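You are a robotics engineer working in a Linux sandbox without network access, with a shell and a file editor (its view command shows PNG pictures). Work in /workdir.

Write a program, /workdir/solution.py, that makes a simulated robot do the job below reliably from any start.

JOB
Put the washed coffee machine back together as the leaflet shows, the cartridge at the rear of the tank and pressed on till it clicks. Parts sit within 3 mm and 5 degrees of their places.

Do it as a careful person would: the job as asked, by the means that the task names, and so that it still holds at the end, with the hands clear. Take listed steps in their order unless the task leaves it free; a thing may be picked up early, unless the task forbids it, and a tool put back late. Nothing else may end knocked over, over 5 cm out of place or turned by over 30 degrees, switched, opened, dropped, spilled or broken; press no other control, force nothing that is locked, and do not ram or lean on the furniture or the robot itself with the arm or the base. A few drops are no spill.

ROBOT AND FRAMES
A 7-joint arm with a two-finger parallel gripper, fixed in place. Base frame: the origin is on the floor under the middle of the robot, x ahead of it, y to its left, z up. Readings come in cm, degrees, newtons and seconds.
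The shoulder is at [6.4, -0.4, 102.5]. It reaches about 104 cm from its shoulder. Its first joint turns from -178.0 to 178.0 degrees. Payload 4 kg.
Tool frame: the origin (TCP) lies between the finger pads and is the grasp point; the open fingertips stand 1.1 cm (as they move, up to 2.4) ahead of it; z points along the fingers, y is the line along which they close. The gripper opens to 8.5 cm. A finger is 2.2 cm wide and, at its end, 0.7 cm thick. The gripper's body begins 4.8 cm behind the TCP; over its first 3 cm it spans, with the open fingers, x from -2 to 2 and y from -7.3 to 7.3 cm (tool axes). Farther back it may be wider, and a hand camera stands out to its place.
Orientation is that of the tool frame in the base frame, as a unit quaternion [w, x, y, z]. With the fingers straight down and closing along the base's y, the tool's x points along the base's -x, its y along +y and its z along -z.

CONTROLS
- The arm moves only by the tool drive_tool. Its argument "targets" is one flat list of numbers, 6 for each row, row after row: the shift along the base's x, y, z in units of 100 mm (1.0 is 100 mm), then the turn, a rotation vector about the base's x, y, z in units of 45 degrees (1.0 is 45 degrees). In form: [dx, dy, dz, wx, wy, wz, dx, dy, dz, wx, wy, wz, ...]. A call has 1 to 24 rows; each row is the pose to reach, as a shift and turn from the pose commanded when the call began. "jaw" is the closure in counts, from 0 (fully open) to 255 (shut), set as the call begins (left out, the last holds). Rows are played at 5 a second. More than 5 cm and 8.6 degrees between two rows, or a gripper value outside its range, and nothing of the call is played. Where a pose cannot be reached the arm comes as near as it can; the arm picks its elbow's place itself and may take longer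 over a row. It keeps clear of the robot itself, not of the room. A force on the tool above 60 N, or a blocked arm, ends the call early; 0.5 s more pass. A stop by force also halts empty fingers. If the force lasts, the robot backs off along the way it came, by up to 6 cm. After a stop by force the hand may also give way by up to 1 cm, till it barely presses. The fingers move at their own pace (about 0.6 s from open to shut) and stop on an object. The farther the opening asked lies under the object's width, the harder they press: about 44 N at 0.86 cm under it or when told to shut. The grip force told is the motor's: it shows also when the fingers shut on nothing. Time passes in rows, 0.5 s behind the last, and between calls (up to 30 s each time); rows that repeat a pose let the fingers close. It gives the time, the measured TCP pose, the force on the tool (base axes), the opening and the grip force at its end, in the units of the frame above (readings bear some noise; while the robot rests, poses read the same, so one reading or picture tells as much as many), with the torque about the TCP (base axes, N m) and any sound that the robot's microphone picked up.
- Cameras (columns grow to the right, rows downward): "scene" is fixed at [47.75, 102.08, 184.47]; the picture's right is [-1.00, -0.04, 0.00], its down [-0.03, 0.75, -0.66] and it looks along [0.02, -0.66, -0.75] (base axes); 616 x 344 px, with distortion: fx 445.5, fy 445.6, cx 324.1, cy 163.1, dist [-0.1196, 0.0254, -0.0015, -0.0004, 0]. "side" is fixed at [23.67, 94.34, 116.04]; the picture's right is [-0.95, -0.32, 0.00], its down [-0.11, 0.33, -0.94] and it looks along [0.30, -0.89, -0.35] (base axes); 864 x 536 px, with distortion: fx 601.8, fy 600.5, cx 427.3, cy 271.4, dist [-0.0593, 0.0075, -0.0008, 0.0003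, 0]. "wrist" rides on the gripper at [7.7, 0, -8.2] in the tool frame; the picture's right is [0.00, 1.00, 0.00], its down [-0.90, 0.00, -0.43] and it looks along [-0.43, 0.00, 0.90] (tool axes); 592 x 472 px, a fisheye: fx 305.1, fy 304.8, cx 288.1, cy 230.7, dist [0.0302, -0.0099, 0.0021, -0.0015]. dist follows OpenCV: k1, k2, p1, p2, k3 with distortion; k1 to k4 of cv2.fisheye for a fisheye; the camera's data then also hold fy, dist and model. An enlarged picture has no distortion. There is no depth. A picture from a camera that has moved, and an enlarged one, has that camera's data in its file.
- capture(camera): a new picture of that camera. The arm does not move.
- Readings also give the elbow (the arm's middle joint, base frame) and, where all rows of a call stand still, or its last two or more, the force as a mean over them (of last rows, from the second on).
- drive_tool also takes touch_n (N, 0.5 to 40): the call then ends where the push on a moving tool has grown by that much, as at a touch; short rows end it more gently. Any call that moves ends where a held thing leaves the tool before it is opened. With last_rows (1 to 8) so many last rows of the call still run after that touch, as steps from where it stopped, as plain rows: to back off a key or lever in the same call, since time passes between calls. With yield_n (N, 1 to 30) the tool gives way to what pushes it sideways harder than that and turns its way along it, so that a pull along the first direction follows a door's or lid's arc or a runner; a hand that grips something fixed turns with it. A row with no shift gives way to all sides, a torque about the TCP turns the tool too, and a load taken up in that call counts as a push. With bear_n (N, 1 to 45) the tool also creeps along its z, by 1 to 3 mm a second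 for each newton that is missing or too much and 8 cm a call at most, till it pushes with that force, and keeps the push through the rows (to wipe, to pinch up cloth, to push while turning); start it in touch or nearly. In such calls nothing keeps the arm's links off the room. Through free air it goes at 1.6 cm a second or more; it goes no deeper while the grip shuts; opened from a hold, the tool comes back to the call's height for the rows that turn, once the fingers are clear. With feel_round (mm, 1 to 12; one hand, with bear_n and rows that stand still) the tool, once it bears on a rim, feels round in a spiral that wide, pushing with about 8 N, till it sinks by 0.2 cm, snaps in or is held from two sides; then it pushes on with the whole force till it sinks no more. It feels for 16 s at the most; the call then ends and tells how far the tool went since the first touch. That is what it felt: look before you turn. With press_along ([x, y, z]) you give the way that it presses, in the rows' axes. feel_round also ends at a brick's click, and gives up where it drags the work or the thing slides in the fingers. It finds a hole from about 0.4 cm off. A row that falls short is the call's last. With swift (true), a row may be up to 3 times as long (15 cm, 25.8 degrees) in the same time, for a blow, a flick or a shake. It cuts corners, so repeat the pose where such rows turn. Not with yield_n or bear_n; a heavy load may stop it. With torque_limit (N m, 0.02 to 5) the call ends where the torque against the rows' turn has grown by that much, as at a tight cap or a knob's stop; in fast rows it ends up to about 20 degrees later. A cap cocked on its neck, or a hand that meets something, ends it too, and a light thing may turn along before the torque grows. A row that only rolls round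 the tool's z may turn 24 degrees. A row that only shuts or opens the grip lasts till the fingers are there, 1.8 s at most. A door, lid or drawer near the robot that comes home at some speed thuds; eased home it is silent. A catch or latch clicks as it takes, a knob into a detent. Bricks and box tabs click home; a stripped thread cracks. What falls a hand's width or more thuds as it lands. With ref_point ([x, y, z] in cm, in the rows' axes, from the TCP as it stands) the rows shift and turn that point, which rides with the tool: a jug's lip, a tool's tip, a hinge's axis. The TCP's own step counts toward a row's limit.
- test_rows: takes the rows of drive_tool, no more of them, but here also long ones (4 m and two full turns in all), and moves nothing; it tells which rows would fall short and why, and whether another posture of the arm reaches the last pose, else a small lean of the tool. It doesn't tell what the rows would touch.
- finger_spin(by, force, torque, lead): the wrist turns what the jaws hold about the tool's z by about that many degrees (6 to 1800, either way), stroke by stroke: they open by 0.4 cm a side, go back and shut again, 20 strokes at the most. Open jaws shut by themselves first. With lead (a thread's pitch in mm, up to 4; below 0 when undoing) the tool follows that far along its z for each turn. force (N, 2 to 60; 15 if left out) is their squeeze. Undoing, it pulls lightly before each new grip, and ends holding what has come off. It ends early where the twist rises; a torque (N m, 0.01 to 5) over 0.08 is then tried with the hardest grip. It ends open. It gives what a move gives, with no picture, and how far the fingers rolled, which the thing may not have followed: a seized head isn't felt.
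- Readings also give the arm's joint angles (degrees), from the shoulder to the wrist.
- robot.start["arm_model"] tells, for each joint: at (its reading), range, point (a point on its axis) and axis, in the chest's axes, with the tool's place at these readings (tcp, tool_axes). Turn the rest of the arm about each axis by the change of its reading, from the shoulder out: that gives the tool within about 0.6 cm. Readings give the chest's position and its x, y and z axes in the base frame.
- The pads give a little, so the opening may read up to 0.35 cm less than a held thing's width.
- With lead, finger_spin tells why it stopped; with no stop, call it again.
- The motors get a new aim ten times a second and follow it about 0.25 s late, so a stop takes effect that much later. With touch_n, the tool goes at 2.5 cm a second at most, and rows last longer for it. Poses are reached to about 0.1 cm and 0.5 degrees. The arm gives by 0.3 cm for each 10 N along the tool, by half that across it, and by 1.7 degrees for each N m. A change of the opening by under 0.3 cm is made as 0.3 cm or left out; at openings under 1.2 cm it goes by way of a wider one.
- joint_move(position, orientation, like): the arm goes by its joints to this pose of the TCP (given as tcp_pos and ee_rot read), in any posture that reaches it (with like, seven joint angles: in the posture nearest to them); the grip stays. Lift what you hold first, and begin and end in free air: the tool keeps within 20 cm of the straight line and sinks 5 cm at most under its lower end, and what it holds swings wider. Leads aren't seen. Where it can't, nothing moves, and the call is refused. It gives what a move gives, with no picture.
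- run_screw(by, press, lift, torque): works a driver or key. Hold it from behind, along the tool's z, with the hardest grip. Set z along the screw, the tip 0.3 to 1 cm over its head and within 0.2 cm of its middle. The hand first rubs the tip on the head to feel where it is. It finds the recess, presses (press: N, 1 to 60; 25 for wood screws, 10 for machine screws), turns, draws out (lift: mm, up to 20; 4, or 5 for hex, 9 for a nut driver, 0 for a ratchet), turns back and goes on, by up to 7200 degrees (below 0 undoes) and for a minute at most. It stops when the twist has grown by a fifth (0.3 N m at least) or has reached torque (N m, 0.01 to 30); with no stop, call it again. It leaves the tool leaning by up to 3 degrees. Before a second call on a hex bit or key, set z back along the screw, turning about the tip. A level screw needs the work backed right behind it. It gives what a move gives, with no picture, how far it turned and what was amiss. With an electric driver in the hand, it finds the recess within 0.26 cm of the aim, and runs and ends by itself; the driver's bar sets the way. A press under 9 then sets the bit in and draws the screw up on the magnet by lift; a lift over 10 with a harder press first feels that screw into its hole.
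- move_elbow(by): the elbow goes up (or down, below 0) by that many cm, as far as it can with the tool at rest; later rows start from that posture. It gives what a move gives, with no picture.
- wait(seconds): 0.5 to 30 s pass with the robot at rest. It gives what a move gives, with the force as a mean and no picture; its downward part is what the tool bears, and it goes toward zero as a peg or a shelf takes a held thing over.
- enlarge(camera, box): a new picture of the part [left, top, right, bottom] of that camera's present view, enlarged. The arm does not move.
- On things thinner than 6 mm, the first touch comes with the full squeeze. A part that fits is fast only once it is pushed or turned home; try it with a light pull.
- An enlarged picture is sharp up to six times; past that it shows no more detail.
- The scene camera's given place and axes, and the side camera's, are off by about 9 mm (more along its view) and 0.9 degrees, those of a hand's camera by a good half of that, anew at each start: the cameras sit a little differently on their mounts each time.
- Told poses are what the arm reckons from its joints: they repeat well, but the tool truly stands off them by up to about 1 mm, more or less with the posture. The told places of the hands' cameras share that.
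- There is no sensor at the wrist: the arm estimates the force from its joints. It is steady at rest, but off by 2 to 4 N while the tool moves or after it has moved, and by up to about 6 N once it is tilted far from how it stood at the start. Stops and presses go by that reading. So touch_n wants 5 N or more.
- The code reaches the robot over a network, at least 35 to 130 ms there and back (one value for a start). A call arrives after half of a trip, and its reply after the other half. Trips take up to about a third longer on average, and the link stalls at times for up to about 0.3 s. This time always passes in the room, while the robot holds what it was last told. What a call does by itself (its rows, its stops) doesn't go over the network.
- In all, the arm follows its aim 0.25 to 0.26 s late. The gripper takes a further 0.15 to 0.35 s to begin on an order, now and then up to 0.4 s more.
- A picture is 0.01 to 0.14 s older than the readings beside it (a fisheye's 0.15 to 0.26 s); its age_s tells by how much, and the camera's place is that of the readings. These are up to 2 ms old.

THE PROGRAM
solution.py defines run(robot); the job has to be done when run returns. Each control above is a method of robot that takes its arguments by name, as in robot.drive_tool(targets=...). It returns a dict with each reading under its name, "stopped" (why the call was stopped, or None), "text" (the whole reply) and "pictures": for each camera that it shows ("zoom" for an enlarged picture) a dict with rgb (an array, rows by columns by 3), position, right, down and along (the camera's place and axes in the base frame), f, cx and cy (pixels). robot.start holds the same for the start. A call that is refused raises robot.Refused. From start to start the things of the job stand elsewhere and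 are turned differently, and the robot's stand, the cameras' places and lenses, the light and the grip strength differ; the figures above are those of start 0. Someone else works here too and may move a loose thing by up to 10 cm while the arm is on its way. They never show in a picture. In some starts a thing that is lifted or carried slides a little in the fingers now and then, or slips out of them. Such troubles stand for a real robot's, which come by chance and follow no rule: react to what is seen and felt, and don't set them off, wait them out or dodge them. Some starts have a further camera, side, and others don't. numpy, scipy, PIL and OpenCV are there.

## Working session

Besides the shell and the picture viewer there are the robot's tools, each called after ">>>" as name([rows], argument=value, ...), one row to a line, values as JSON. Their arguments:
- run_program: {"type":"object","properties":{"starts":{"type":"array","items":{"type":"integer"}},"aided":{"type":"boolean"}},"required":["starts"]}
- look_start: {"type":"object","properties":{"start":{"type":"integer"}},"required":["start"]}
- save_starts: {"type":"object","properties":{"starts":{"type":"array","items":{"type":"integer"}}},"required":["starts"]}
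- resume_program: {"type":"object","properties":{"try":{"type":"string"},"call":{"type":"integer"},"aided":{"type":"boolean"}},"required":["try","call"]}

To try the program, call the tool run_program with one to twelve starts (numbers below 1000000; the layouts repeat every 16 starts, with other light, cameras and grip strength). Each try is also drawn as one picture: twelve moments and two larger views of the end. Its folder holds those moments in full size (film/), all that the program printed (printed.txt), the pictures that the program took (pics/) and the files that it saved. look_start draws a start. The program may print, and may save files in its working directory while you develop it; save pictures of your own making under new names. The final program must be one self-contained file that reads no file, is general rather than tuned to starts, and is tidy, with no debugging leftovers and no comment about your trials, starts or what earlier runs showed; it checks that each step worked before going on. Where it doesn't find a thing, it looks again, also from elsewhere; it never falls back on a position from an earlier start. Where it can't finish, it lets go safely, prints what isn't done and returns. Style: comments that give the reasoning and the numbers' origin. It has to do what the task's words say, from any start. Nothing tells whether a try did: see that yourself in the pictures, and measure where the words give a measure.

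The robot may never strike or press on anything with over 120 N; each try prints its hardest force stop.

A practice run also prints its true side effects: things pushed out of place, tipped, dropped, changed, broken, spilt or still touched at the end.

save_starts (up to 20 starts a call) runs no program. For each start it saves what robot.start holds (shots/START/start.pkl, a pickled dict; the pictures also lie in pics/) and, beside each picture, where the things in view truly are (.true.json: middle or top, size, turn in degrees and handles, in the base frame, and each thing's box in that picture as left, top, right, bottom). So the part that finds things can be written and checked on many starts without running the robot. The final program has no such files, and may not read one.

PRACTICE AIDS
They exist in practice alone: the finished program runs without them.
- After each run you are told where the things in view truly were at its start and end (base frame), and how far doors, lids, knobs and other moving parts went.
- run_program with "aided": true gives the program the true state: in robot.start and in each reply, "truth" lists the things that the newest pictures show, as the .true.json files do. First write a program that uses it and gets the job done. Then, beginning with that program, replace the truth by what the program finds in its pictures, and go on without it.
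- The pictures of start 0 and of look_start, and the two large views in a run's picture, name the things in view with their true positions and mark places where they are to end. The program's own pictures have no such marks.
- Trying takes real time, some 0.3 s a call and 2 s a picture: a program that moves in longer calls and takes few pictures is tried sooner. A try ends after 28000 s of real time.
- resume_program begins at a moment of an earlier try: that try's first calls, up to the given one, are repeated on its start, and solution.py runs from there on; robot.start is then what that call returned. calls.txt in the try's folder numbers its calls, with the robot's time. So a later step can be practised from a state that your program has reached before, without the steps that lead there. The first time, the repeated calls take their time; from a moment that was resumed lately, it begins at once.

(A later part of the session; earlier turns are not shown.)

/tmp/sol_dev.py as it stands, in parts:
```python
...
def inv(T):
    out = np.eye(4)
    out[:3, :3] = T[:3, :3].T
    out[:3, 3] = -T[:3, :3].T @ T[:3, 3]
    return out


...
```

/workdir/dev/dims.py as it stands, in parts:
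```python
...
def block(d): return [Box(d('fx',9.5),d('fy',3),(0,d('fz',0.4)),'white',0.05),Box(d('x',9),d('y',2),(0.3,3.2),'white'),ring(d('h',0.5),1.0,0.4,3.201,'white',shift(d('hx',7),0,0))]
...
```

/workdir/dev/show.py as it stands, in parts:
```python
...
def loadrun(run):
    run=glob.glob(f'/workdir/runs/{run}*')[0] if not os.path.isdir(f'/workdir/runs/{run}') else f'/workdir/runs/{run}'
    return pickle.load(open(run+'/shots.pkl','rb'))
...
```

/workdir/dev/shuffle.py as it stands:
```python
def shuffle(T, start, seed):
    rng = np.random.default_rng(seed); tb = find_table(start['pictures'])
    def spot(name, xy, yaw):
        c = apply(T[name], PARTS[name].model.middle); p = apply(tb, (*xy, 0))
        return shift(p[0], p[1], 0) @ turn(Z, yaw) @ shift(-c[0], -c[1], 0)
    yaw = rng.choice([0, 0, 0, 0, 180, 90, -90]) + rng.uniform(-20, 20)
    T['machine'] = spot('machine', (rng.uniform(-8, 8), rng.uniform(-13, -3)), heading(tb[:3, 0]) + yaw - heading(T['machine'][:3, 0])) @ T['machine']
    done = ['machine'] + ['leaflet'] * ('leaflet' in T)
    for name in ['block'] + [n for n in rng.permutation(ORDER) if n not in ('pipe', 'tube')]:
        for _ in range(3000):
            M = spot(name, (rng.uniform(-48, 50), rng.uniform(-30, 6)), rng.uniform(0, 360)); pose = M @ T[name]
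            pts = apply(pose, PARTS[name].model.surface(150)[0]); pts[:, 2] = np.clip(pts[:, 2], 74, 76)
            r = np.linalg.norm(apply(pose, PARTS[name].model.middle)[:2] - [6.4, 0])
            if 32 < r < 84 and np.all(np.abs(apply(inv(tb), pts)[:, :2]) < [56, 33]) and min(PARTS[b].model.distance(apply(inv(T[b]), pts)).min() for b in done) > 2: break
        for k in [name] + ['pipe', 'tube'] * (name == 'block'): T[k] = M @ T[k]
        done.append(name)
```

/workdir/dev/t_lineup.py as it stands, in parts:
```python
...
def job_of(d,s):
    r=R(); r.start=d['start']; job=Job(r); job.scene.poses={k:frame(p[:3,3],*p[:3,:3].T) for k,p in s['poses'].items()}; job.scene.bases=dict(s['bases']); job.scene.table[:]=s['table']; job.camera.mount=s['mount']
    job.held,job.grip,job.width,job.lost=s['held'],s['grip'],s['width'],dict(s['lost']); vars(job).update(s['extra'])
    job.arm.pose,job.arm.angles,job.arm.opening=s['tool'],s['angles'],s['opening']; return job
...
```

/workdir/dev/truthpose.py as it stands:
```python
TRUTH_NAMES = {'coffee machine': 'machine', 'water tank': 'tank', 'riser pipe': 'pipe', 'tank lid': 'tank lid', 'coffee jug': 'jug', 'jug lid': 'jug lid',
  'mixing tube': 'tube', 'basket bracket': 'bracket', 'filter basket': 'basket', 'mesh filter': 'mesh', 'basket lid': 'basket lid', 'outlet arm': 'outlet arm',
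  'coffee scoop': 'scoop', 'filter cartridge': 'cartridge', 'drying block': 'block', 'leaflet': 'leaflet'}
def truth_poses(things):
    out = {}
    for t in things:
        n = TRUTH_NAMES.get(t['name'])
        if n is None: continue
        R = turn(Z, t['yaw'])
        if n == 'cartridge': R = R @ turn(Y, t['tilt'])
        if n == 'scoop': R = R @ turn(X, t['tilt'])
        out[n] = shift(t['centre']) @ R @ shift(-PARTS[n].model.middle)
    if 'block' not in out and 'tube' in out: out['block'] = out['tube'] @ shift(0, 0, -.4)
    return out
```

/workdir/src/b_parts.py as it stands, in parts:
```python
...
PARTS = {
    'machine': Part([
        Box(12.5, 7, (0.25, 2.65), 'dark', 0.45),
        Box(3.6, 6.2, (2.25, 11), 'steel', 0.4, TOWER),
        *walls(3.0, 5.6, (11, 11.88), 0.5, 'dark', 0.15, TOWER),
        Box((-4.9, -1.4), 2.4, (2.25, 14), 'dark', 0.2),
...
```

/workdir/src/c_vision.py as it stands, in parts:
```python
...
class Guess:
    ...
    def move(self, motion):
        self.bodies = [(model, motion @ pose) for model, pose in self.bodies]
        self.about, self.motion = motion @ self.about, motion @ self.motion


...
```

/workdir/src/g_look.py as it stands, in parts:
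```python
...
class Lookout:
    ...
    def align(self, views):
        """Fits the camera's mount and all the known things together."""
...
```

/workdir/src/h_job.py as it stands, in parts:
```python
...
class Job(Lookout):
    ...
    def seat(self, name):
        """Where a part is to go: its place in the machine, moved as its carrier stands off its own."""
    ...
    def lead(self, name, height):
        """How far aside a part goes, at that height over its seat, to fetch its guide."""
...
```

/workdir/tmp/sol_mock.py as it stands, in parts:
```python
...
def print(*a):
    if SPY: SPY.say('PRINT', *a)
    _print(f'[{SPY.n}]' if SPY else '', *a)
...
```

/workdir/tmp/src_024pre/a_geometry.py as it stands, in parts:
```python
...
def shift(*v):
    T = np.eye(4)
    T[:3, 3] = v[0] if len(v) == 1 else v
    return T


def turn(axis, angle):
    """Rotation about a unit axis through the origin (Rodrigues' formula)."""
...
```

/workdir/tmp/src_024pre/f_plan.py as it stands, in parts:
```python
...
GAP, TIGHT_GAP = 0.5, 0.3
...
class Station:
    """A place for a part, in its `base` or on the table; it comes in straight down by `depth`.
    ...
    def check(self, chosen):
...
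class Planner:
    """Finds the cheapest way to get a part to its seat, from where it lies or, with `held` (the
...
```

```bash
cd /workdir && sed -i "s/M = spot(name, (rng.uniform(-48, 50), rng.uniform(-30, 6)), rng.uniform(0, 360))/M = spot(name, (rng.uniform(-36, -12), rng.uniform(-31, -14)) if name == 'block' else (rng.uniform(-48, 50), rng.uniform(-30, 6)), rng.uniform(0, 360))/" dev/shuffle.py && cat > dev/t_scoopmap.py <<'E'
from t_lineup import *
d=loadrun('017_start6'); s=[s for s in d['shots'] if s['kind']=='state' and s['what']=='take' and s['args']==['scoop']][0]
if len(sys.argv)>1: PARTS['scoop'].fall=float(sys.argv[1])
for yaw in range(0,360,30):
    out=f'yaw {yaw:3d}:'
    for r in (48,56,62,66,70,74,78):
        job=job_of(d,s); sc=job.scene; sc.poses.pop('leaflet',None); sc.poses.pop('outlet arm'); sc.table[0,3]+=8
        sc.move('machine',shift(6.4+r,0,74)@turn(Z,yaw)@inv(sc.poses['machine']))
        pl=Planner(job.arm,sc,'scoop'); res='-'
        for k,(pl.gap,pl.rolls) in enumerate(((GAP,[0]),(TIGHT_GAP,[0,-2,2]),(GAP,[0,-4,4,-8,8,-14,14]))):
            goal=Station(pl,job.seat('scoop'),'machine',3.0); goal.check(np.arange(len(pl.grips)))
            c=goal.cost.min(0)+pl.costs
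            if np.isfinite(c).any(): res=f'{k}:{np.isfinite(c).sum():3d}/{c.min():.0f}'; break
        out+=f' r{r} {res:9s}'
    print(out,flush=True)
E
cd dev; timeout 570 python3 t_scoopmap.py
```

```text
yaw   0: r48 0:108/3   r56 0:102/3   r62 0: 73/3   r66 0: 17/3   r70 0:  4/4   r74 2:  4/6   r78 -        
yaw  30: r48 0: 26/3   r56 0: 14/3   r62 0: 14/3   r66 0: 10/4   r70 2:  2/7   r74 -         r78 -        
yaw  60: r48 0: 14/3   r56 0: 14/3   r62 0: 14/4   r66 1:  6/5   r70 -         r74 -         r78 -        
yaw  90: r48 0: 14/3   r56 0: 14/3   r62 0: 14/4   r66 -         r70 -         r74 -         r78 -        
```

```bash
cd /workdir && pkill -f "xargs -P 2"; pkill -f mock.py; sleep 1; ./mocks 0 1; cat tmp/mocks.txt; ./dv; python3 -m pyflakes solution.py 2>/dev/null | head
```

```text
0:       1 0 calls 325 pics 153 sim 708 real 60
1:       1 1 calls 364 pics 171 sim 788 real 77
2578 lines
```

>>> run_program(starts=[1029,1031,1032,1033,1035,1036,1038,1039,1040,1041], aided=true)

```text
start 1029: the program ran to its end; ended at 936 s after 494 calls; force stops 0; side effects: none; picture: runs/024_start1029/film.png
truly, at the start (base frame, cm): coffee machine middle [54.5, 1.5, 82.5], turned -90.0 degrees; water tank middle [61.8, 20.2, 79.0], turned 82.0 degrees; riser pipe middle [36.3, 34.7, 80.2], turned -93.0 degrees; tank lid middle [68.9, 32.4, 75.2], turned 2.0 degrees; coffee jug middle [62.4, -20.2, 78.0], turned -93.0 degrees; jug lid middle [62.5, -33.7, 75.1], turned -101.0 degrees; mixing tube middle [36.0, 27.8, 78.6], turned -93.0 degrees; basket bracket middle [41.3, -12.5, 75.4], turned -87.0 degrees; filter basket middle [37.2, -38.5, 77.0], turned 12.0 degrees; mesh filter middle [67.1, -47.3, 76.3], turned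 -128.0 degrees; basket lid middle [49.9, -28.6, 75.8], turned -77.0 degrees; outlet arm middle [37.9, 6.5, 75.2], turned -15.0 degrees; coffee scoop middle [66.6, 3.0, 74.9], turned 23.0 degrees; filter cartridge middle [46.9, 23.0, 75.3], turned 79.0 degrees; leaflet middle [84.6, -7.1, 87.3], turned -90.0 degrees
truly, at the end (base frame, cm): coffee machine middle [54.5, 1.5, 82.5], turned -90.0 degrees; water tank middle [54.5, 10.1, 90.0], turned -90.0 degrees; riser pipe middle [54.6, 10.1, 91.2], turned 90.0 degrees; tank lid middle [54.5, 10.1, 95.6], turned -90.0 degrees; coffee jug middle [54.6, -5.3, 80.6], turned -90.0 degrees; jug lid middle [54.5, -3.4, 85.0], turned 64.0 degrees; mixing tube middle [54.5, -3.4, 82.8], turned 90.0 degrees; basket bracket middle [54.5, -1.1, 89.3], turned -90.0 degrees; filter basket middle [54.5, -3.4, 90.2], turned 104.0 degrees; mesh filter middle [54.5, -3.3, 90.0], turned -8.0 degrees; basket lid middle [54.5, -3.4, 94.5], turned 73.0 degrees; outlet arm middle [54.5, 3.3, 97.0], turned -90.0 degrees; coffee scoop middle [49.3, 3.7, 81.3], turned -90.0 degrees; filter cartridge middle [57.8, 10.1, 89.8], turned -174.0 degrees; drying block middle [35.9, 27.7, 75.6], turned -93.0 degrees
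truly, parts that move: microwave start button slides from 0 (shut) to 2 (open) mm: -0 at the start, -0 to -0 on the way, -0 at the end
[492] The coffee machine is together again.
[494] OFF: 
[494] calls 494 time 924.6 cpu 130

start 1031: the program ran to its end; ended at 927 s after 491 calls; force stops 0; side effects: none; picture: runs/024_start1031/film.png
truly, at the start (base frame, cm): coffee machine middle [50.3, 38.7, 82.5], turned -34.0 degrees; water tank middle [40.1, 59.4, 79.0], turned -155.0 degrees; riser pipe middle [15.1, 52.1, 80.2], turned -46.0 degrees; tank lid middle [27.6, 74.7, 75.2], turned 67.0 degrees; coffee jug middle [75.7, 29.1, 78.0], turned -43.0 degrees; jug lid middle [87.2, 16.7, 75.1], turned 92.0 degrees; mixing tube middle [20.0, 47.0, 78.6], turned -46.0 degrees; basket bracket middle [47.7, 16.2, 75.4], turned -49.0 degrees; filter basket middle [57.8, 2.3, 77.0], turned 85.0 degrees; mesh filter middle [64.9, 22.6, 76.3], turned 127.0 degrees; basket lid middle [74.7, 7.5, 75.8], turned -110.0 degrees; outlet arm middle [31.0, 27.3, 75.2], turned 137.0 degrees; coffee scoop middle [33.8, 31.9, 74.9], turned -133.0 degrees; filter cartridge middle [21.9, 58.7, 75.3], turned -112.0 degrees
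truly, at the end (base frame, cm): coffee machine middle [50.3, 38.8, 82.5], turned -34.0 degrees; water tank middle [43.3, 43.5, 90.0], turned -34.0 degrees; riser pipe middle [43.3, 43.6, 91.2], turned -35.0 degrees; tank lid middle [43.3, 43.5, 95.6], turned -34.0 degrees; coffee jug middle [56.1, 34.8, 80.6], turned -35.0 degrees; jug lid middle [54.6, 36.0, 85.0], turned 145.0 degrees; mixing tube middle [54.6, 36.0, 82.8], turned -139.0 degrees; basket bracket middle [52.5, 37.3, 89.3], turned -34.0 degrees; filter basket middle [54.5, 35.9, 90.2], turned -51.0 degrees; mesh filter middle [54.5, 35.9, 90.0], turned 175.0 degrees; basket lid middle [54.5, 35.9, 94.5], turned 118.0 degrees; outlet arm middle [48.9, 39.8, 97.0], turned -34.0 degrees; coffee scoop middle [45.6, 35.7, 81.2], turned -34.0 degrees; filter cartridge middle [45.2, 46.3, 89.8], turned -150.0 degrees; drying block middle [20.0, 47.0, 75.6], turned -46.0 degrees
truly, parts that move: microwave start button slides from 0 (shut) to 2 (open) mm: -0 at the start, -0 to -0 on the way, -0 at the end
[489] The coffee machine is together again.
[491] OFF: jug [ 0.21 -0.07 -0.03] yaw -1 tilt 0
[491] calls 491 time 922.3 cpu 132

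start 1032: the program ran to its end; ended at 1123 s after 603 calls; force stops 0; side effects: none; picture: runs/024_start1032/film.png
truly, at the start (base frame, cm): coffee machine middle [61.1, 0.8, 82.5], turned -74.0 degrees; water tank middle [59.5, 23.9, 79.0], turned -176.0 degrees; riser pipe middle [44.8, 22.8, 80.2], turned -85.0 degrees; tank lid middle [75.7, 34.5, 75.2], turned -146.0 degrees; coffee jug middle [65.9, -22.6, 78.0], turned -94.0 degrees; jug lid middle [66.0, -35.0, 75.1], turned -90.0 degrees; mixing tube middle [45.4, 15.9, 78.6], turned -85.0 degrees; basket bracket middle [42.3, -3.2, 75.4], turned -91.0 degrees; filter basket middle [38.8, -26.5, 77.0], turned 29.0 degrees; mesh filter middle [61.4, -49.8, 76.3], turned 155.0 degrees; basket lid middle [53.0, -37.2, 75.8], turned -68.0 degrees; outlet arm middle [51.3, 44.0, 75.2], turned 120.0 degrees; coffee scoop middle [38.9, 39.9, 74.9], turned 151.0 degrees; filter cartridge middle [40.5, 33.2, 75.3], turned -104.0 degrees; drying block middle [45.4, 15.9, 75.6], turned -85.0 degrees
truly, at the end (base frame, cm): coffee machine middle [61.1, 0.8, 82.5], turned -74.0 degrees; water tank middle [58.8, 9.0, 90.0], turned -74.0 degrees; riser pipe middle [58.8, 9.0, 91.2], turned -74.0 degrees; tank lid middle [58.7, 9.0, 95.6], turned -74.0 degrees; coffee jug middle [63.0, -5.8, 80.6], turned -74.0 degrees; jug lid middle [62.6, -3.9, 85.0], turned -104.0 degrees; mixing tube middle [62.5, -3.9, 82.8], turned 91.0 degrees; basket bracket middle [61.8, -1.7, 89.3], turned -74.0 degrees; filter basket middle [62.4, -4.0, 90.2], turned 107.0 degrees; mesh filter middle [62.5, -4.1, 90.0], turned -51.0 degrees; basket lid middle [62.4, -4.0, 94.5], turned 161.0 degrees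; outlet arm middle [60.6, 2.5, 97.0], turned -75.0 degrees; coffee scoop middle [55.5, 1.5, 81.3], turned -75.0 degrees; filter cartridge middle [61.9, 9.9, 89.8], turned -138.0 degrees; drying block middle [45.4, 15.8, 75.6], turned -85.0 degrees
[204] The tank lid doesn't sit well and is set right.
[270] The jug doesn't sit well and is set right.
[478] The basket lid doesn't sit well and is set right.
[601] The coffee machine is together again.
[603] OFF: 
[603] calls 603 time 1118.6 cpu 135

start 1033: the program ran to its end; ended at 1022 s after 527 calls; force stops 0; side effects: none; picture: runs/024_start1033/film.png
truly, at the start (base frame, cm): coffee machine middle [64.0, 2.1, 82.5], turned -80.0 degrees; water tank middle [63.4, 24.7, 79.0], turned 97.0 degrees; riser pipe middle [51.1, 34.0, 80.2], turned -89.0 degrees; tank lid middle [62.8, 35.5, 75.2], turned -61.0 degrees; coffee jug middle [72.3, -24.5, 78.0], turned 74.0 degrees; jug lid middle [52.4, -46.1, 75.1], turned -46.0 degrees; mixing tube middle [51.2, 27.0, 78.6], turned -89.0 degrees; basket bracket middle [47.6, -12.8, 75.4], turned -91.0 degrees; filter basket middle [46.1, -28.9, 77.0], turned -10.0 degrees; mesh filter middle [48.2, 7.4, 76.3], turned 147.0 degrees; basket lid middle [59.3, -30.9, 75.8], turned 94.0 degrees; outlet arm middle [42.8, 36.7, 75.2], turned 92.0 degrees; coffee scoop middle [76.3, 25.1, 74.9], turned 96.0 degrees; filter cartridge middle [61.1, 47.0, 75.3], turned -154.0 degrees; drying block middle [51.2, 27.0, 75.6], turned -89.0 degrees
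truly, at the end (base frame, cm): coffee machine middle [64.0, 2.1, 82.5], turned -80.0 degrees; water tank middle [62.5, 10.5, 90.0], turned -79.0 degrees; riser pipe middle [62.5, 10.5, 91.2], turned -79.0 degrees; tank lid middle [62.4, 10.5, 95.6], turned -79.0 degrees; coffee jug middle [65.3, -4.7, 80.6], turned -80.0 degrees; jug lid middle [64.9, -2.8, 85.0], turned 85.0 degrees; mixing tube middle [64.8, -2.8, 82.8], turned 85.0 degrees; basket bracket middle [64.4, -0.4, 89.3], turned -80.0 degrees; filter basket middle [64.9, -2.7, 90.2], turned -16.0 degrees; mesh filter middle [64.9, -2.7, 90.0], turned -53.0 degrees; basket lid middle [64.9, -2.7, 94.5], turned 119.0 degrees; outlet arm middle [63.7, 4.0, 97.0], turned -80.0 degrees; coffee scoop middle [58.5, 3.4, 81.2], turned -80.0 degrees; filter cartridge middle [65.7, 11.1, 89.8], turned 138.0 degrees; drying block middle [51.2, 27.0, 75.6], turned -89.0 degrees
truly, parts that move: microwave start button slides from 0 (shut) to 2 (open) mm: -0 at the start, -0 to -0 on the way, -0 at the end
[525] The coffee machine is together again.
[527] OFF: 
[527] calls 527 time 1017.4 cpu 143

start 1035: the program ran to its end; ended at 1195 s after 632 calls; force stops 0; side effects: none; picture: runs/024_start1035/film.png
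truly, at the start (base frame, cm): coffee machine middle [55.3, 41.6, 82.5], turned -49.0 degrees; water tank middle [39.2, 52.9, 79.0], turned 149.0 degrees; riser pipe middle [18.0, 51.6, 80.2], turned -40.0 degrees; tank lid middle [35.5, 70.0, 75.2], turned -26.0 degrees; coffee jug middle [77.2, 29.6, 78.0], turned -69.0 degrees; jug lid middle [84.6, 13.1, 75.1], turned 99.0 degrees; mixing tube middle [23.3, 47.1, 78.6], turned -40.0 degrees; basket bracket middle [47.3, 18.2, 75.4], turned -47.0 degrees; filter basket middle [59.3, 4.7, 77.0], turned -75.0 degrees; mesh filter middle [63.8, 20.8, 76.3], turned -63.0 degrees; basket lid middle [73.8, -4.2, 75.8], turned -175.0 degrees; outlet arm middle [36.6, 30.7, 75.2], turned -171.0 degrees; coffee scoop middle [6.9, 58.1, 74.9], turned 58.0 degrees; filter cartridge middle [15.4, 66.5, 75.3], turned -176.0 degrees; drying block middle [23.3, 47.1, 75.6], turned -40.0 degrees
truly, at the end (base frame, cm): coffee machine middle [60.2, 45.0, 82.5], turned -58.0 degrees; water tank middle [55.8, 52.3, 90.0], turned -59.0 degrees; riser pipe middle [55.8, 52.3, 91.2], turned 2.0 degrees; tank lid middle [55.7, 52.3, 95.6], turned -59.0 degrees; coffee jug middle [63.9, 39.1, 80.6], turned -58.0 degrees; jug lid middle [62.9, 40.8, 85.0], turned 178.0 degrees; mixing tube middle [62.9, 40.8, 82.8], turned -37.0 degrees; basket bracket middle [61.6, 42.8, 89.3], turned -58.0 degrees; filter basket middle [62.8, 40.8, 90.2], turned 133.0 degrees; mesh filter middle [62.7, 40.7, 90.0], turned 42.0 degrees; basket lid middle [62.8, 40.8, 94.5], turned -84.0 degrees; outlet arm middle [59.2, 46.6, 97.0], turned -59.0 degrees; coffee scoop middle [54.6, 44.2, 81.3], turned -58.0 degrees; filter cartridge middle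 [58.5, 54.0, 89.8], turned -102.0 degrees; leaflet middle [81.2, 55.0, 87.3], turned -43.0 degrees
truly, parts that move: microwave start button slides from 0 (shut) to 2 (open) mm: -0 at the start, -0 to -0 on the way, -0 at the end
[52] Trying again: the machine is not where it was.
[506] Trying again: the scoop is not in its seat.
[630] The coffee machine is together again.
[632] OFF: 
[632] calls 632 time 1190.1 cpu 155

start 1036: the program ran to its end; ended at 1025 s after 529 calls; force stops 0; side effects: none; picture: runs/024_start1036/film.png
truly, at the start (base frame, cm): coffee machine middle [67.9, 17.8, 82.5], turned -89.0 degrees; water tank middle [74.8, 36.7, 79.0], turned -98.0 degrees; riser pipe middle [50.2, 52.2, 80.2], turned -85.0 degrees; tank lid middle [65.5, 57.1, 75.2], turned 8.0 degrees; coffee jug middle [76.6, -3.3, 78.0], turned 8.0 degrees; jug lid middle [65.5, -34.3, 75.1], turned -176.0 degrees; mixing tube middle [50.9, 45.2, 78.6], turned -85.0 degrees; basket bracket middle [51.9, -0.4, 75.4], turned -91.0 degrees; filter basket middle [52.3, -19.1, 77.0], turned 108.0 degrees; mesh filter middle [63.0, -0.4, 76.3], turned -95.0 degrees; basket lid middle [72.4, -16.9, 75.8], turned -99.0 degrees; outlet arm middle [51.7, 23.2, 75.2], turned -140.0 degrees; coffee scoop middle [48.4, 35.6, 75.1], turned -166.0 degrees; filter cartridge middle [62.0, 42.1, 75.3], turned 67.0 degrees; drying block middle [50.9, 45.2, 75.6], turned -85.0 degrees
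truly, at the end (base frame, cm): coffee machine middle [67.9, 17.8, 82.5], turned -89.0 degrees; water tank middle [67.8, 26.3, 90.0], turned -89.0 degrees; riser pipe middle [67.8, 26.2, 91.2], turned -179.0 degrees; tank lid middle [67.8, 26.3, 95.6], turned -88.0 degrees; coffee jug middle [68.1, 10.9, 80.6], turned -89.0 degrees; jug lid middle [68.0, 12.8, 85.0], turned 168.0 degrees; mixing tube middle [68.1, 12.8, 82.8], turned 90.0 degrees; basket bracket middle [68.0, 15.2, 89.3], turned -89.0 degrees; filter basket middle [68.0, 12.9, 90.2], turned 179.0 degrees; mesh filter middle [68.0, 12.9, 90.0], turned 41.0 degrees; basket lid middle [68.1, 12.8, 94.5], turned -38.0 degrees; outlet arm middle [67.9, 19.4, 97.0], turned -88.0 degrees; coffee scoop middle [62.7, 19.9, 81.2], turned -89.0 degrees; filter cartridge middle [71.0, 26.4, 89.7], turned 166.0 degrees
truly, parts that move: microwave start button slides from 0 (shut) to 2 (open) mm: -0 at the start, -0 to -0 on the way, -0 at the end
[527] The coffee machine is together again.
[529] OFF: 
[529] calls 529 time 1019.0 cpu 143

start 1038: the program ran to its end; ended at 876 s after 496 calls; force stops 0; side effects: none; picture: runs/024_start1038/film.png
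truly, at the start (base frame, cm): coffee machine middle [68.9, -3.2, 82.5], turned -88.0 degrees; water tank middle [71.7, 20.4, 79.0], turned 69.0 degrees; riser pipe middle [60.5, 30.1, 80.2], turned -93.0 degrees; tank lid middle [56.7, 43.1, 75.2], turned 159.0 degrees; coffee jug middle [77.4, -27.0, 78.0], turned 20.0 degrees; jug lid middle [79.6, -43.3, 75.1], turned -172.0 degrees; mixing tube middle [60.1, 23.1, 78.6], turned -93.0 degrees; basket bracket middle [52.6, -10.9, 75.4], turned -76.0 degrees; filter basket middle [50.3, -37.6, 77.0], turned -121.0 degrees; mesh filter middle [62.3, -24.7, 76.3], turned -82.0 degrees; basket lid middle [63.5, -45.7, 75.8], turned 175.0 degrees; outlet arm middle [80.1, 5.1, 75.2], turned -93.0 degrees; coffee scoop middle [47.8, 7.1, 74.9], turned 28.0 degrees; filter cartridge middle [48.5, 19.6, 75.3], turned -24.0 degrees; drying block middle [60.1, 23.1, 75.6], turned -93.0 degrees
truly, at the end (base frame, cm): coffee machine middle [68.9, -3.2, 82.5], turned -88.0 degrees; water tank middle [68.6, 5.3, 90.0], turned -88.0 degrees; riser pipe middle [68.6, 5.3, 91.2], turned -178.0 degrees; tank lid middle [68.7, 5.2, 95.6], turned 92.0 degrees; coffee jug middle [69.2, -10.1, 80.6], turned -88.0 degrees; jug lid middle [69.2, -8.1, 85.0], turned -107.0 degrees; mixing tube middle [69.2, -8.2, 82.8], turned -103.0 degrees; basket bracket middle [69.1, -5.7, 89.3], turned -88.0 degrees; filter basket middle [69.1, -8.2, 90.2], turned -96.0 degrees; mesh filter middle [69.2, -8.3, 90.0], turned -33.0 degrees; basket lid middle [69.1, -8.2, 94.5], turned -89.0 degrees; outlet arm middle [68.9, -1.4, 97.0], turned -88.0 degrees; coffee scoop middle [63.7, -1.1, 81.2], turned -88.0 degrees; filter cartridge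 middle [71.9, 5.4, 89.8], turned -172.0 degrees
truly, parts that move: microwave start button slides from 0 (shut) to 2 (open) mm: -0 at the start, -0 to -0 on the way, -0 at the end
[494] The coffee machine is together again.
[496] OFF: 
[496] calls 496 time 871.4 cpu 116

start 1039: the program ran to its end; ended at 1235 s after 629 calls; force stops 0; side effects: none; picture: runs/024_start1039/film.png
truly, at the start (base frame, cm): coffee machine middle [79.1, 17.0, 82.5], turned -1.0 degrees; water tank middle [65.7, 32.5, 79.0], turned -149.0 degrees; riser pipe middle [50.7, 38.3, 80.2], turned -95.0 degrees; tank lid middle [71.3, 50.3, 75.2], turned -40.0 degrees; coffee jug middle [70.8, -20.9, 78.0], turned -67.0 degrees; jug lid middle [74.4, -40.6, 75.1], turned -56.0 degrees; mixing tube middle [50.1, 31.3, 78.6], turned -95.0 degrees; basket bracket middle [65.5, -0.7, 75.4], turned 20.0 degrees; filter basket middle [43.8, -12.1, 77.0], turned 35.0 degrees; mesh filter middle [57.5, -15.0, 76.3], turned -103.0 degrees; basket lid middle [52.7, -38.3, 75.8], turned 56.0 degrees; outlet arm middle [53.5, 8.3, 75.2], turned -98.0 degrees; coffee scoop middle [40.4, 20.0, 74.9], turned -49.0 degrees; filter cartridge middle [56.1, 51.5, 75.3], turned 101.0 degrees; drying block middle [50.1, 31.3, 75.6], turned -95.0 degrees
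truly, at the end (base frame, cm): coffee machine middle [79.1, 17.0, 82.5], turned -1.0 degrees; water tank middle [70.5, 17.1, 90.0], turned -1.0 degrees; riser pipe middle [70.5, 17.2, 91.2], turned 179.0 degrees; tank lid middle [70.5, 17.2, 95.6], turned -1.0 degrees; coffee jug middle [86.0, 16.8, 80.6], turned -1.0 degrees; jug lid middle [84.1, 16.8, 85.0], turned 47.0 degrees; mixing tube middle [84.0, 16.9, 82.8], turned -61.0 degrees; basket bracket middle [81.7, 16.9, 89.3], turned -1.0 degrees; filter basket middle [84.0, 16.9, 90.2], turned 0.0 degrees; mesh filter middle [84.1, 17.0, 90.0], turned 9.0 degrees; basket lid middle [84.0, 16.9, 94.5], turned 172.0 degrees; outlet arm middle [77.2, 17.0, 97.0], turned -1.0 degrees; coffee scoop middle [76.8, 11.9, 81.2], turned -2.0 degrees; filter cartridge middle [70.5, 20.1, 89.9], turned -76.0 degrees; drying block middle [50.1, 31.3, 75.6], turned -95.0 degrees
truly, parts that move: microwave start button slides from 0 (shut) to 2 (open) mm: -0 at the start, -0 to -0 on the way, -0 at the end
[40] Trying again: the tank is not where it was.
[427] The basket lid doesn't sit well and is set right.
[627] The coffee machine is together again.
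[629] OFF: cartridge [-0.15 -0.25  0.2 ] yaw 0 tilt 4
[629] calls 629 time 1230.2 cpu 178

start 1040: the program ran to its end; ended at 1003 s after 509 calls; force stops 0; side effects: none; picture: runs/024_start1040/film.png
truly, at the start (base frame, cm): coffee machine middle [64.1, 0.5, 82.5], turned -98.0 degrees; water tank middle [76.9, 21.0, 79.0], turned -115.0 degrees; riser pipe middle [48.5, 34.5, 80.2], turned -90.0 degrees; tank lid middle [66.4, 38.0, 75.2], turned -22.0 degrees; coffee jug middle [72.1, -21.5, 78.0], turned -87.0 degrees; jug lid middle [70.2, -44.0, 75.1], turned -160.0 degrees; mixing tube middle [48.5, 27.5, 78.6], turned -90.0 degrees; basket bracket middle [44.3, -12.1, 75.4], turned 141.0 degrees; filter basket middle [46.5, -34.7, 77.0], turned 117.0 degrees; mesh filter middle [60.3, -22.6, 76.3], turned 79.0 degrees; basket lid middle [59.0, -33.5, 75.8], turned -90.0 degrees; outlet arm middle [48.2, 7.6, 75.2], turned 88.0 degrees; coffee scoop middle [53.7, 46.4, 74.9], turned -43.0 degrees; filter cartridge middle [57.3, 23.6, 75.3], turned 75.0 degrees; drying block middle [48.5, 27.5, 75.6], turned -90.0 degrees
truly, at the end (base frame, cm): coffee machine middle [64.1, 0.5, 82.5], turned -98.0 degrees; water tank middle [65.3, 9.0, 90.0], turned -99.0 degrees; riser pipe middle [65.3, 9.0, 91.2], turned -98.0 degrees; tank lid middle [65.3, 9.0, 95.6], turned -99.0 degrees; coffee jug middle [63.0, -6.3, 80.6], turned -98.0 degrees; jug lid middle [63.4, -4.4, 85.0], turned 143.0 degrees; mixing tube middle [63.4, -4.4, 82.8], turned -99.0 degrees; basket bracket middle [63.7, -2.0, 89.3], turned -98.0 degrees; filter basket middle [63.4, -4.3, 90.2], turned -144.0 degrees; mesh filter middle [63.4, -4.3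, 90.0], turned -65.0 degrees; basket lid middle [63.4, -4.4, 94.5], turned 50.0 degrees; outlet arm middle [64.3, 2.3, 97.0], turned -98.0 degrees; coffee scoop middle [59.3, 3.5, 81.2], turned -99.0 degrees; filter cartridge middle [68.5, 8.6, 89.8], turned -178.0 degrees; drying block middle [48.5, 27.5, 75.6], turned -90.0 degrees
truly, parts that move: microwave start button slides from 0 (shut) to 2 (open) mm: -0 at the start, -0 to -0 on the way, -0 at the end
[507] The coffee machine is together again.
[509] OFF: 
[509] calls 509 time 989.4 cpu 135

start 1041: the program ran to its end; ended at 1521 s after 722 calls; force stops 0; side effects: cm scoop on the floor; picture: runs/024_start1041/film.png
truly, at the start (base frame, cm): coffee machine middle [68.8, 2.3, 82.5], turned -96.0 degrees; water tank middle [67.3, 22.6, 79.0], turned -90.0 degrees; riser pipe middle [53.5, 34.5, 80.2], turned -90.0 degrees; tank lid middle [81.0, 28.3, 75.2], turned 31.0 degrees; coffee jug middle [74.2, -25.2, 78.0], turned -87.0 degrees; jug lid middle [74.7, -41.6, 75.1], turned -76.0 degrees; mixing tube middle [53.5, 27.5, 78.6], turned -90.0 degrees; basket bracket middle [50.4, -11.5, 75.4], turned 165.0 degrees; filter basket middle [50.9, -25.0, 77.0], turned -78.0 degrees; mesh filter middle [63.7, -18.9, 76.3], turned -89.0 degrees; basket lid middle [55.7, -39.3, 75.8], turned 5.0 degrees; outlet arm middle [53.9, 4.6, 75.2], turned 107.0 degrees; coffee scoop middle [57.6, 35.6, 74.9], turned 17.0 degrees; filter cartridge middle [62.8, 41.8, 75.3], turned 93.0 degrees
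truly, at the end (base frame, cm): coffee machine middle [68.8, 2.3, 82.5], turned -96.0 degrees; water tank middle [69.6, 10.8, 90.0], turned -96.0 degrees; riser pipe middle [69.6, 10.9, 91.2], turned -126.0 degrees; tank lid middle [69.7, 10.8, 95.6], turned -96.0 degrees; coffee jug middle [67.9, -4.6, 80.6], turned -96.0 degrees; jug lid middle [68.3, -2.7, 85.0], turned 16.0 degrees; mixing tube middle [68.3, -2.7, 82.8], turned -81.0 degrees; basket bracket middle [68.5, -0.3, 89.3], turned -96.0 degrees; filter basket middle [68.3, -2.6, 90.2], turned -92.0 degrees; mesh filter middle [68.3, -2.5, 90.0], turned 61.0 degrees; basket lid middle [68.0, -2.4, 94.9], turned 154.0 degrees; outlet arm middle [53.9, 4.6, 75.2], turned 107.0 degrees; coffee scoop middle [14.9, -19.1, 5.0], turned -11.0 degrees; filter cartridge middle [72.9, 10.4, 89.8], turned -173.0 degrees
truly, parts that move: microwave start button slides from 0 (shut) to 2 (open) mm: -0 at the start, -0 to -0 on the way, -0 at the end
[187] HEARD 187 thud tank lid
[188] Trying again: the tank lid has slipped out of the fingers.
[418] Trying again: the basket lid has slipped out of the fingers.
[544] Trying again: the scoop isn't seen where it was in the hand.
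[549] Trying again: the scoop is 0.6 cm and 18 degrees off its line.
[557] Trying again: the scoop is 0.5 cm and 18 degrees off its line.
[588] Trying again: the scoop is not in its seat.
[645] Trying again: there is no free way for the arm.
[651] HEARD 651 thud scoop
[652] HEARD 652 thud None
[652] Trying again: the scoop has slipped out of the fingers.
[719] Stopping: the scoop is nowhere to be seen.
[720] Not done: scoop, outlet arm.
[722] OFF: basket lid [-0.14 -0.3   0.37] yaw 0 tilt 6; scoop [ 29.12 -46.17 -76.3 ] yaw 85 tilt 75; outlet arm [  1.02 -15.06 -21.9 ] yaw -157 tilt 0
[722] calls 722 time 1520.2 cpu 657
```

```bash
cd /workdir && cp -r src tmp/src_024
W=210 ./lg 024_start1041 495 655 'fit |view|> travel|> settle|> refit|> meas|> lower|> next_step|drive|joint|> line_up|> find|> let|find False|holder False' | head -70
```

```text
[ 500 981.8] < refit_held 0.7688361194224438 scoop: d[ 0.04 -0.03 -0.01] yaw -0.4 tilt 90.0/90 (0.0s)
[ 500 981.8] < take scoop: d[ 0.04 -0.03 -0.01] yaw -0.4 tilt 90.0/90; machine: d[ 0. -0.06 -0.03] yaw -0.2 tilt 0.0/0 (4.0s)
[ 500 981.8] > put scoop
[ 500 981.8] < next_step block[50f1.0 c1.8] block[0 c0.0] machine[0f2.0 c2.6] grips [-0.02 0.04 3.83]a180w0.8/c0.0 [0. 0. 8.25]a90w1.8/c0.7 (2.5s)
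[ 508 1003.1] < refit_held 0.7804690984864106 scoop: d[-0.14 0.07 0.04] yaw -1.7 tilt 0.4/1 (0.1s)
[ 508 1003.1] < line_up None scoop: d[-0.14 0.07 0.04] yaw -1.7 tilt 0.4/1; machine: d[ 0. -0.06 -0.03] yaw -0.2 tilt 0.0/0 (0.1s)
[ 510 1004.5] < refit_held 0.7827960552751518 scoop: d[-0.13 0.09 0.02] yaw -1.6 tilt 0.3/0 (0.0s)
[ 510 1004.5] < line_up None scoop: d[-0.13 0.09 0.02] yaw -1.6 tilt 0.3/0; machine: d[ 0. -0.06 -0.03] yaw -0.2 tilt 0.0/0 (0.1s)
[ 513 1011.2] < lower 0 (0.0s)
[ 516 1015.9] < put scoop: d[-0.11 0.03 -0.02] yaw 0.5 tilt 8.8/9; machine: d[ 0. -0.06 -0.03] yaw -0.2 tilt 0.0/0 (5.0s)
[ 516 1015.9] > take scoop
[ 516 1015.9] < next_step block[9 c0.0] machine[0f2.0 c2.6] grips [0. 0. 8.25]a90w1.8/c0.7 (0.7s)
[ 533 1051.1] < refit_held 0.840790987685462 scoop: d[-0.12 -0. -0.09] yaw 0.1 tilt 8.6/8 (0.1s)
[ 533 1051.1] < take scoop: d[-0.12 -0. -0.09] yaw 0.1 tilt 8.6/8; machine: d[ 0. -0.06 -0.03] yaw -0.2 tilt 0.0/0 (2.7s)
[ 533 1051.1] > put scoop
[ 533 1051.1] < next_step machine[0f2.0 c2.6] grips [-0.04 0.01 8.28]a90w1.8/c0.0 (0.1s)
[ 544 1078.4] < refit_held 0.0 scoop: d[ 0.02 -0.04 -0.02] yaw -0.1 tilt 0.1/0 (0.1s)
[ 544 1078.4] <! line_up Trouble("the scoop isn't seen where it was in the hand")
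[ 544 1078.4] <! put Trouble("the scoop isn't seen where it was in the hand")
[ 544 1078.4] PRINT Trying again: the scoop isn't seen where it was in the hand.
[ 544 1078.4] > put scoop
[ 544 1078.4] < next_step machine[0f2.0 c2.6] grips [-0.04 0.01 8.28]a90w1.8/c0.0 (0.1s)
[ 549 1081.2] < refit_held 0.5112417901735723 scoop: d[0.12 1.29 0.15] yaw -0.1 tilt 17.9/0 (0.2s)
[ 549 1081.2] < line_up None scoop: d[0.12 1.29 0.15] yaw -0.1 tilt 17.9/0; machine: d[-0.11 0.05 -0.03] yaw -0.2 tilt 0.0/0 (0.6s)
[ 549 1081.2] <! put Trouble('the scoop is 0.6 cm and 18 degrees off its line')
[ 549 1081.2] PRINT Trying again: the scoop is 0.6 cm and 18 degrees off its line.
[ 549 1081.2] > put scoop
[ 549 1081.2] < next_step block[18 c0.1] block[0 c0.0] machine[0f2.0 c2.6] grips [0.14 0.01 8.32]a90w1.8/c0.0 [0. 0. 8.25]a90w1.8/c0.7 (2.0s)
[ 557 1097.3] < refit_held 0.7582584086964103 scoop: d[-0.06 -0.06 0. ] yaw 0.5 tilt 17.8/18 (0.3s)
[ 557 1097.3] < line_up None scoop: d[-0.06 -0.06 0. ] yaw 0.5 tilt 17.8/18; machine: d[-0.11 0.05 -0.03] yaw -0.2 tilt 0.0/0 (0.4s)
[ 557 1097.3] <! put Trouble('the scoop is 0.5 cm and 18 degrees off its line')
[ 557 1097.3] PRINT Trying again: the scoop is 0.5 cm and 18 degrees off its line.
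[ 557 1097.3] > put scoop
[ 557 1097.3] < next_step machine[0f2.0 c2.7] grips [-0.07 0.04 8.31]a90w1.8/c0.0 (0.1s)
[ 567 1117.0] < refit_held 0.4698492514296075 scoop: d[ 0.02 0.55 -0.11] yaw -0.7 tilt 8.0/0 (0.2s)
[ 567 1117.0] < line_up None scoop: d[ 0.02 0.55 -0.11] yaw -0.7 tilt 8.0/0; machine: d[-0.08 0.02 -0.03] yaw -0.2 tilt 0.0/0 (0.6s)
[ 569 1119.2] < refit_held 0.47010405423677576 scoop: d[ 0.02 0.49 -0.22] yaw -0.1 tilt 0.5/8 (0.2s)
[ 569 1119.2] < line_up None scoop: d[ 0.02 0.49 -0.22] yaw -0.1 tilt 0.5/8; machine: d[-0.08 0.02 -0.03] yaw -0.2 tilt 0.0/0 (0.7s)
[ 572 1125.8] < lower 0 (0.0s)
[ 574 1129.6] < put scoop: d[-0.01 0.57 -4.43] yaw -0.2 tilt 0.0/8; machine: d[-0.08 0.02 -0.03] yaw -0.2 tilt 0.0/0 (5.3s)
[ 574 1129.6] > sits scoop
[ 575 1129.6] < settle 0.6175020024624814 scoop: d[2.3 1.97 4.37] yaw 5.1 tilt 1.1/73 (0.1s)
[ 575 1129.6] < measure (np.float64(0.6175020024624814), np.True_) scoop: d[2.3 1.97 4.37] yaw 5.1 tilt 1.1/73 (0.2s)
[ 588 1151.7] < settle 0 scoop: d[2.35 2.03 4.37] yaw 5.0 tilt 1.1/73 (0.4s)
[ 588 1151.7] < measure (0, np.True_) scoop: d[2.35 2.03 4.37] yaw 5.0 tilt 1.1/73 (1.1s)
[ 588 1151.7] <! sits Trouble('the scoop is not in its seat')
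[ 588 1151.7] PRINT Trying again: the scoop is not in its seat.
[ 591 1159.5] < find True machine: d[-0.06 0.07 -0.03] yaw -0.2 tilt 0.0/0 (1.4s)
[ 594 1164.5] < find True scoop: d[-5.37 19.62 -1.98] yaw 77.9 tilt 83.1/73 (1.0s)
[ 622 1223.8] < find True scoop: d[0. 0.05 0.14] yaw 3.7 tilt 71.5/73 (181.8s)
[ 630 1270.0] < find True scoop: d[-0.06 0.13 -0.05] yaw -1.4 tilt 72.3/73 (2.8s)
[ 630 1270.0] > take scoop
[ 630 1270.0] < next_step t[18 c1.8] t[0 c0.7] t[50 c1.2] machine[40 c2.5] grips [0. 0.5 3. ]a0w0.8/c1.2 [ 0. -0.39 3.82]a0w0.8/c2.5 (4.1s)
[ 644 1299.9] < refit_held 0.8710550373333926 scoop: d[0.01 0.08 0.04] yaw 0.3 tilt 72.5/73 (0.4s)
[ 644 1299.9] < take scoop: d[0.01 0.08 0.04] yaw 0.3 tilt 72.5/73; machine: d[-0.06 0.15 -0.03] yaw -0.2 tilt 0.0/0 (6.1s)
[ 644 1299.9] > put scoop
[ 644 1299.9] < next_step t[0 c0.5] t[50 c1.3] machine[40 c2.5] grips [0.04 0.41 2.96]a-0w0.8/c0.0 [ 0. -0.39 3.82]a0w0.8/c2.5 (2.3s)
[ 645 1308.1] <! travel Trouble('there is no free way for the arm')
[ 645 1308.1] <! put Trouble('there is no free way for the arm')
[ 645 1308.1] PRINT Trying again: there is no free way for the arm.
[ 645 1308.1] > put scoop
[ 645 1308.1] < next_step t[0 c0.5] t[50 c1.2] machine[40 c2.5] grips [0.04 0.41 2.96]a-0w0.8/c0.0 [ 0. -0.39 3.82]a0w0.8/c2.5 (2.3s)
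[ 651 1324.0] PRINT HEARD 651 thud scoop
[ 652 1326.1] PRINT HEARD 652 thud None
[ 652 1326.1] <! travel Trouble('the scoop has slipped out of the fingers')
[ 652 1326.1] <! put Trouble('the scoop has slipped out of the fingers')
[ 652 1326.1] PRINT Trying again: the scoop has slipped out of the fingers.
```

View /workdir/runs/024_start1041/film.png

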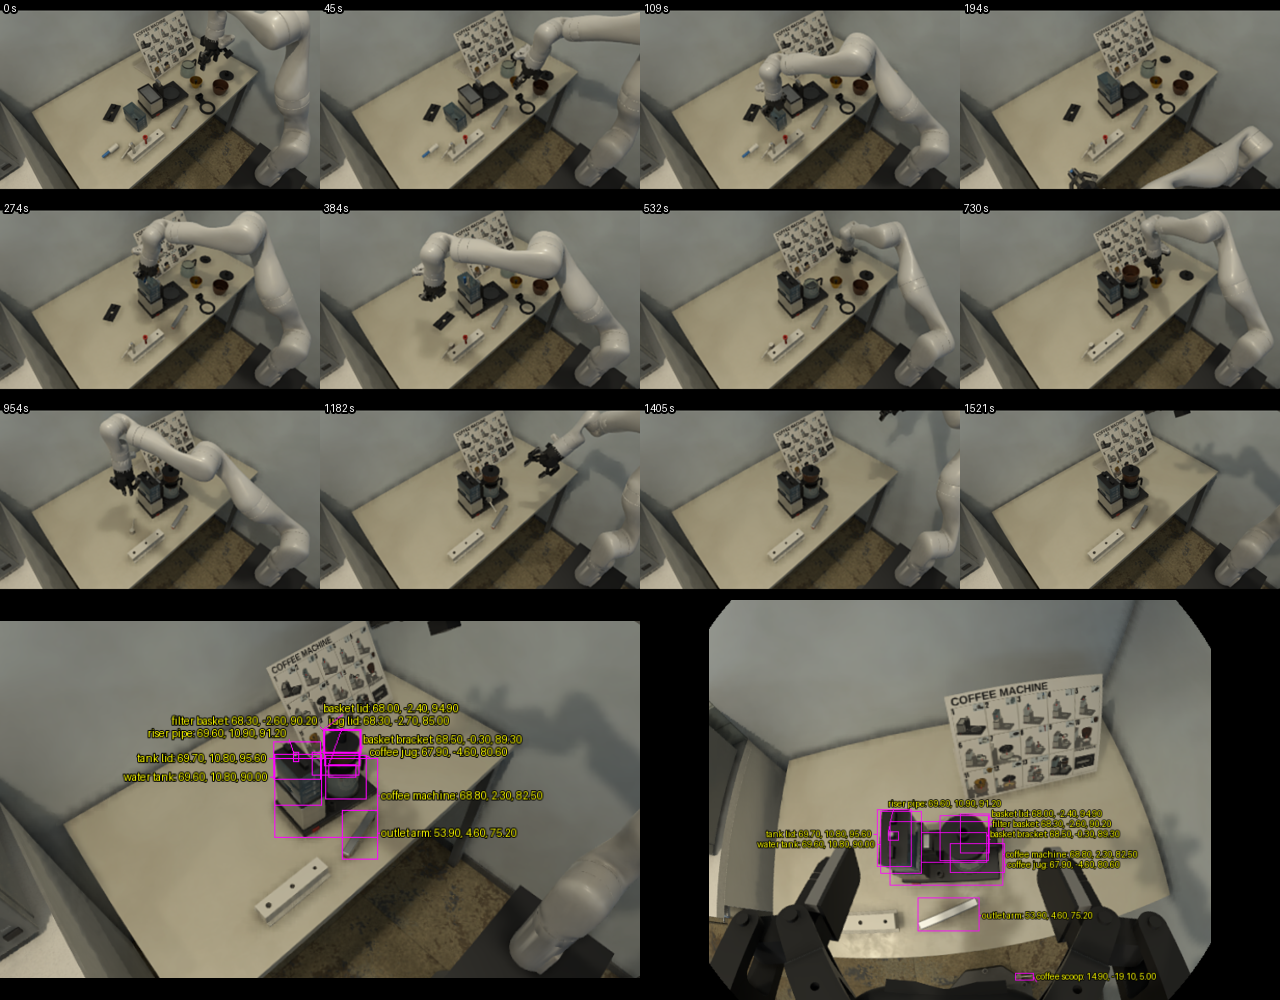

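```bash
cd /workdir/dev && python3 show.py 024_start1041 544 549 567 569 575 -c 3 -s 520 -b; cd ..; W=200 ./lg 024_start1041 543 549 'xxx' | grep -v "fit machine" | head -40
```

```text
[ 543 1078.4] . drive 7 {'touch_n': 12.0} [63.94 5.01 91.45] F [ 0.3 -0.9 -0.3] w 1.81 q [ 4 43 -2 67 1 70 78] 
[ 543 1078.4] > line_up scoop
[ 544 1078.4] view 544
[ 544 1078.4] > refit_held
[ 544 1078.4] fit scoop sup 0.00 n 0 moved [0. 0. 0.] [-0. -0. 0.]
[ 544 1078.4] fit scoop sup 0.00 n 0 moved [0. 0. 0.] [0. 0. 0.]
[ 544 1078.4] fit scoop sup 0.00 n 0 moved [0. 0. 0.] [-0. 0. 0.]
[ 544 1078.4] fit scoop sup 0.00 n 0 moved [0. 0. 0.] [-0. -0. -0.]
[ 544 1078.4] fit scoop sup 0.00 n 0 moved [0. 0. 0.] [-0. 0. 0.]
[ 544 1078.4] fit scoop sup 0.00 n 0 moved [0. 0. 0.] [0. 0. 0.]
[ 544 1078.4] fit scoop sup 0.00 n 0 moved [0. 0. 0.] [0. 0. 0.]
[ 544 1078.4] fit scoop sup 0.00 n 0 moved [0. 0. 0.] [-0. 0. 0.]
[ 544 1078.4] fit scoop sup 0.00 n 0 moved [0. 0. 0.] [-0. -0. -0.]
[ 544 1078.4] fit scoop sup 0.00 n 0 moved [0. 0. 0.] [-0. 0. 0.]
[ 544 1078.4] fit scoop sup 0.00 n 0 moved [0. 0. 0.] [0. 0. 0.]
[ 544 1078.4] < refit_held 0.0 scoop: d[ 0.02 -0.04 -0.02] yaw -0.1 tilt 0.1/0 (0.1s)
[ 544 1078.4] <! line_up Trouble("the scoop isn't seen where it was in the hand")
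[ 544 1078.4] <! put Trouble("the scoop isn't seen where it was in the hand")
[ 544 1078.4] PRINT Trying again: the scoop isn't seen where it was in the hand.
[ 544 1078.4] > put scoop
[ 544 1078.4] > next_step
[ 544 1078.4] < next_step machine[0f2.0 c2.6] grips [-0.04 0.01 8.28]a90w1.8/c0.0 (0.1s)
[ 544 1078.4] > travel
[ 545 1079.6] . joint 0 [63.78 5.12 91.58] F [1.4 0. 0.3] w 1.81 q [ 5 43 0 68 0 70 79] 
[ 546 1079.6] view 546
[ 546 1079.6] < refit 0.051679321183023735 machine: d[-0.08 0.03 -0.03] yaw -0.1 tilt 0.0/0 (0.4s)
[ 547 1079.6] view 547
[ 547 1079.6] fit outlet arm sup 0.79 n 74 moved [-0.11 -0.06 0. ] [-0. -0. -0.04]
[ 548 1081.2] . drive 1 {'touch_n': 12.0} [63.8 5.13 91.54] F [1.4 0.2 0.3] w 1.81 q [ 5 43 0 68 0 70 79] 
[ 548 1081.2] > line_up scoop
[ 549 1081.2] view 549
[ 549 1081.2] > refit_held
[ 549 1081.2] fit scoop sup 0.44 n 10 moved [-0. -0. 0.] [-0. 0.01 0.02]
[ 549 1081.2] fit scoop sup 0.41 n 8 moved [-0.01 -0. 0.01] [-0.01 0.03 0.11]
[ 549 1081.2] fit scoop sup 0.31 n 5 moved [-0. 0.02 0. ] [0.06 0.03 0.14]
[ 549 1081.2] fit scoop sup 0.46 n 10 moved [-0. 0.01 -0. ] [0.03 0.03 0.05]
[ 549 1081.2] fit scoop sup 0.26 n 4 moved [ 0. 0.03 -0.03] [ 0.14 -0.03 -0.06]
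[ 549 1081.2] fit scoop sup 0.51 n 13 moved [ 0. 0. -0.01] [ 0. 0.04 -0.06]
[ 549 1081.2] fit scoop sup 0.00 n 0 moved [0. 0. 0.] [0. 0. 0.]
[ 549 1081.2] fit scoop sup 0.00 n 0 moved [0. 0. 0.] [-0. 0. 0.]
```

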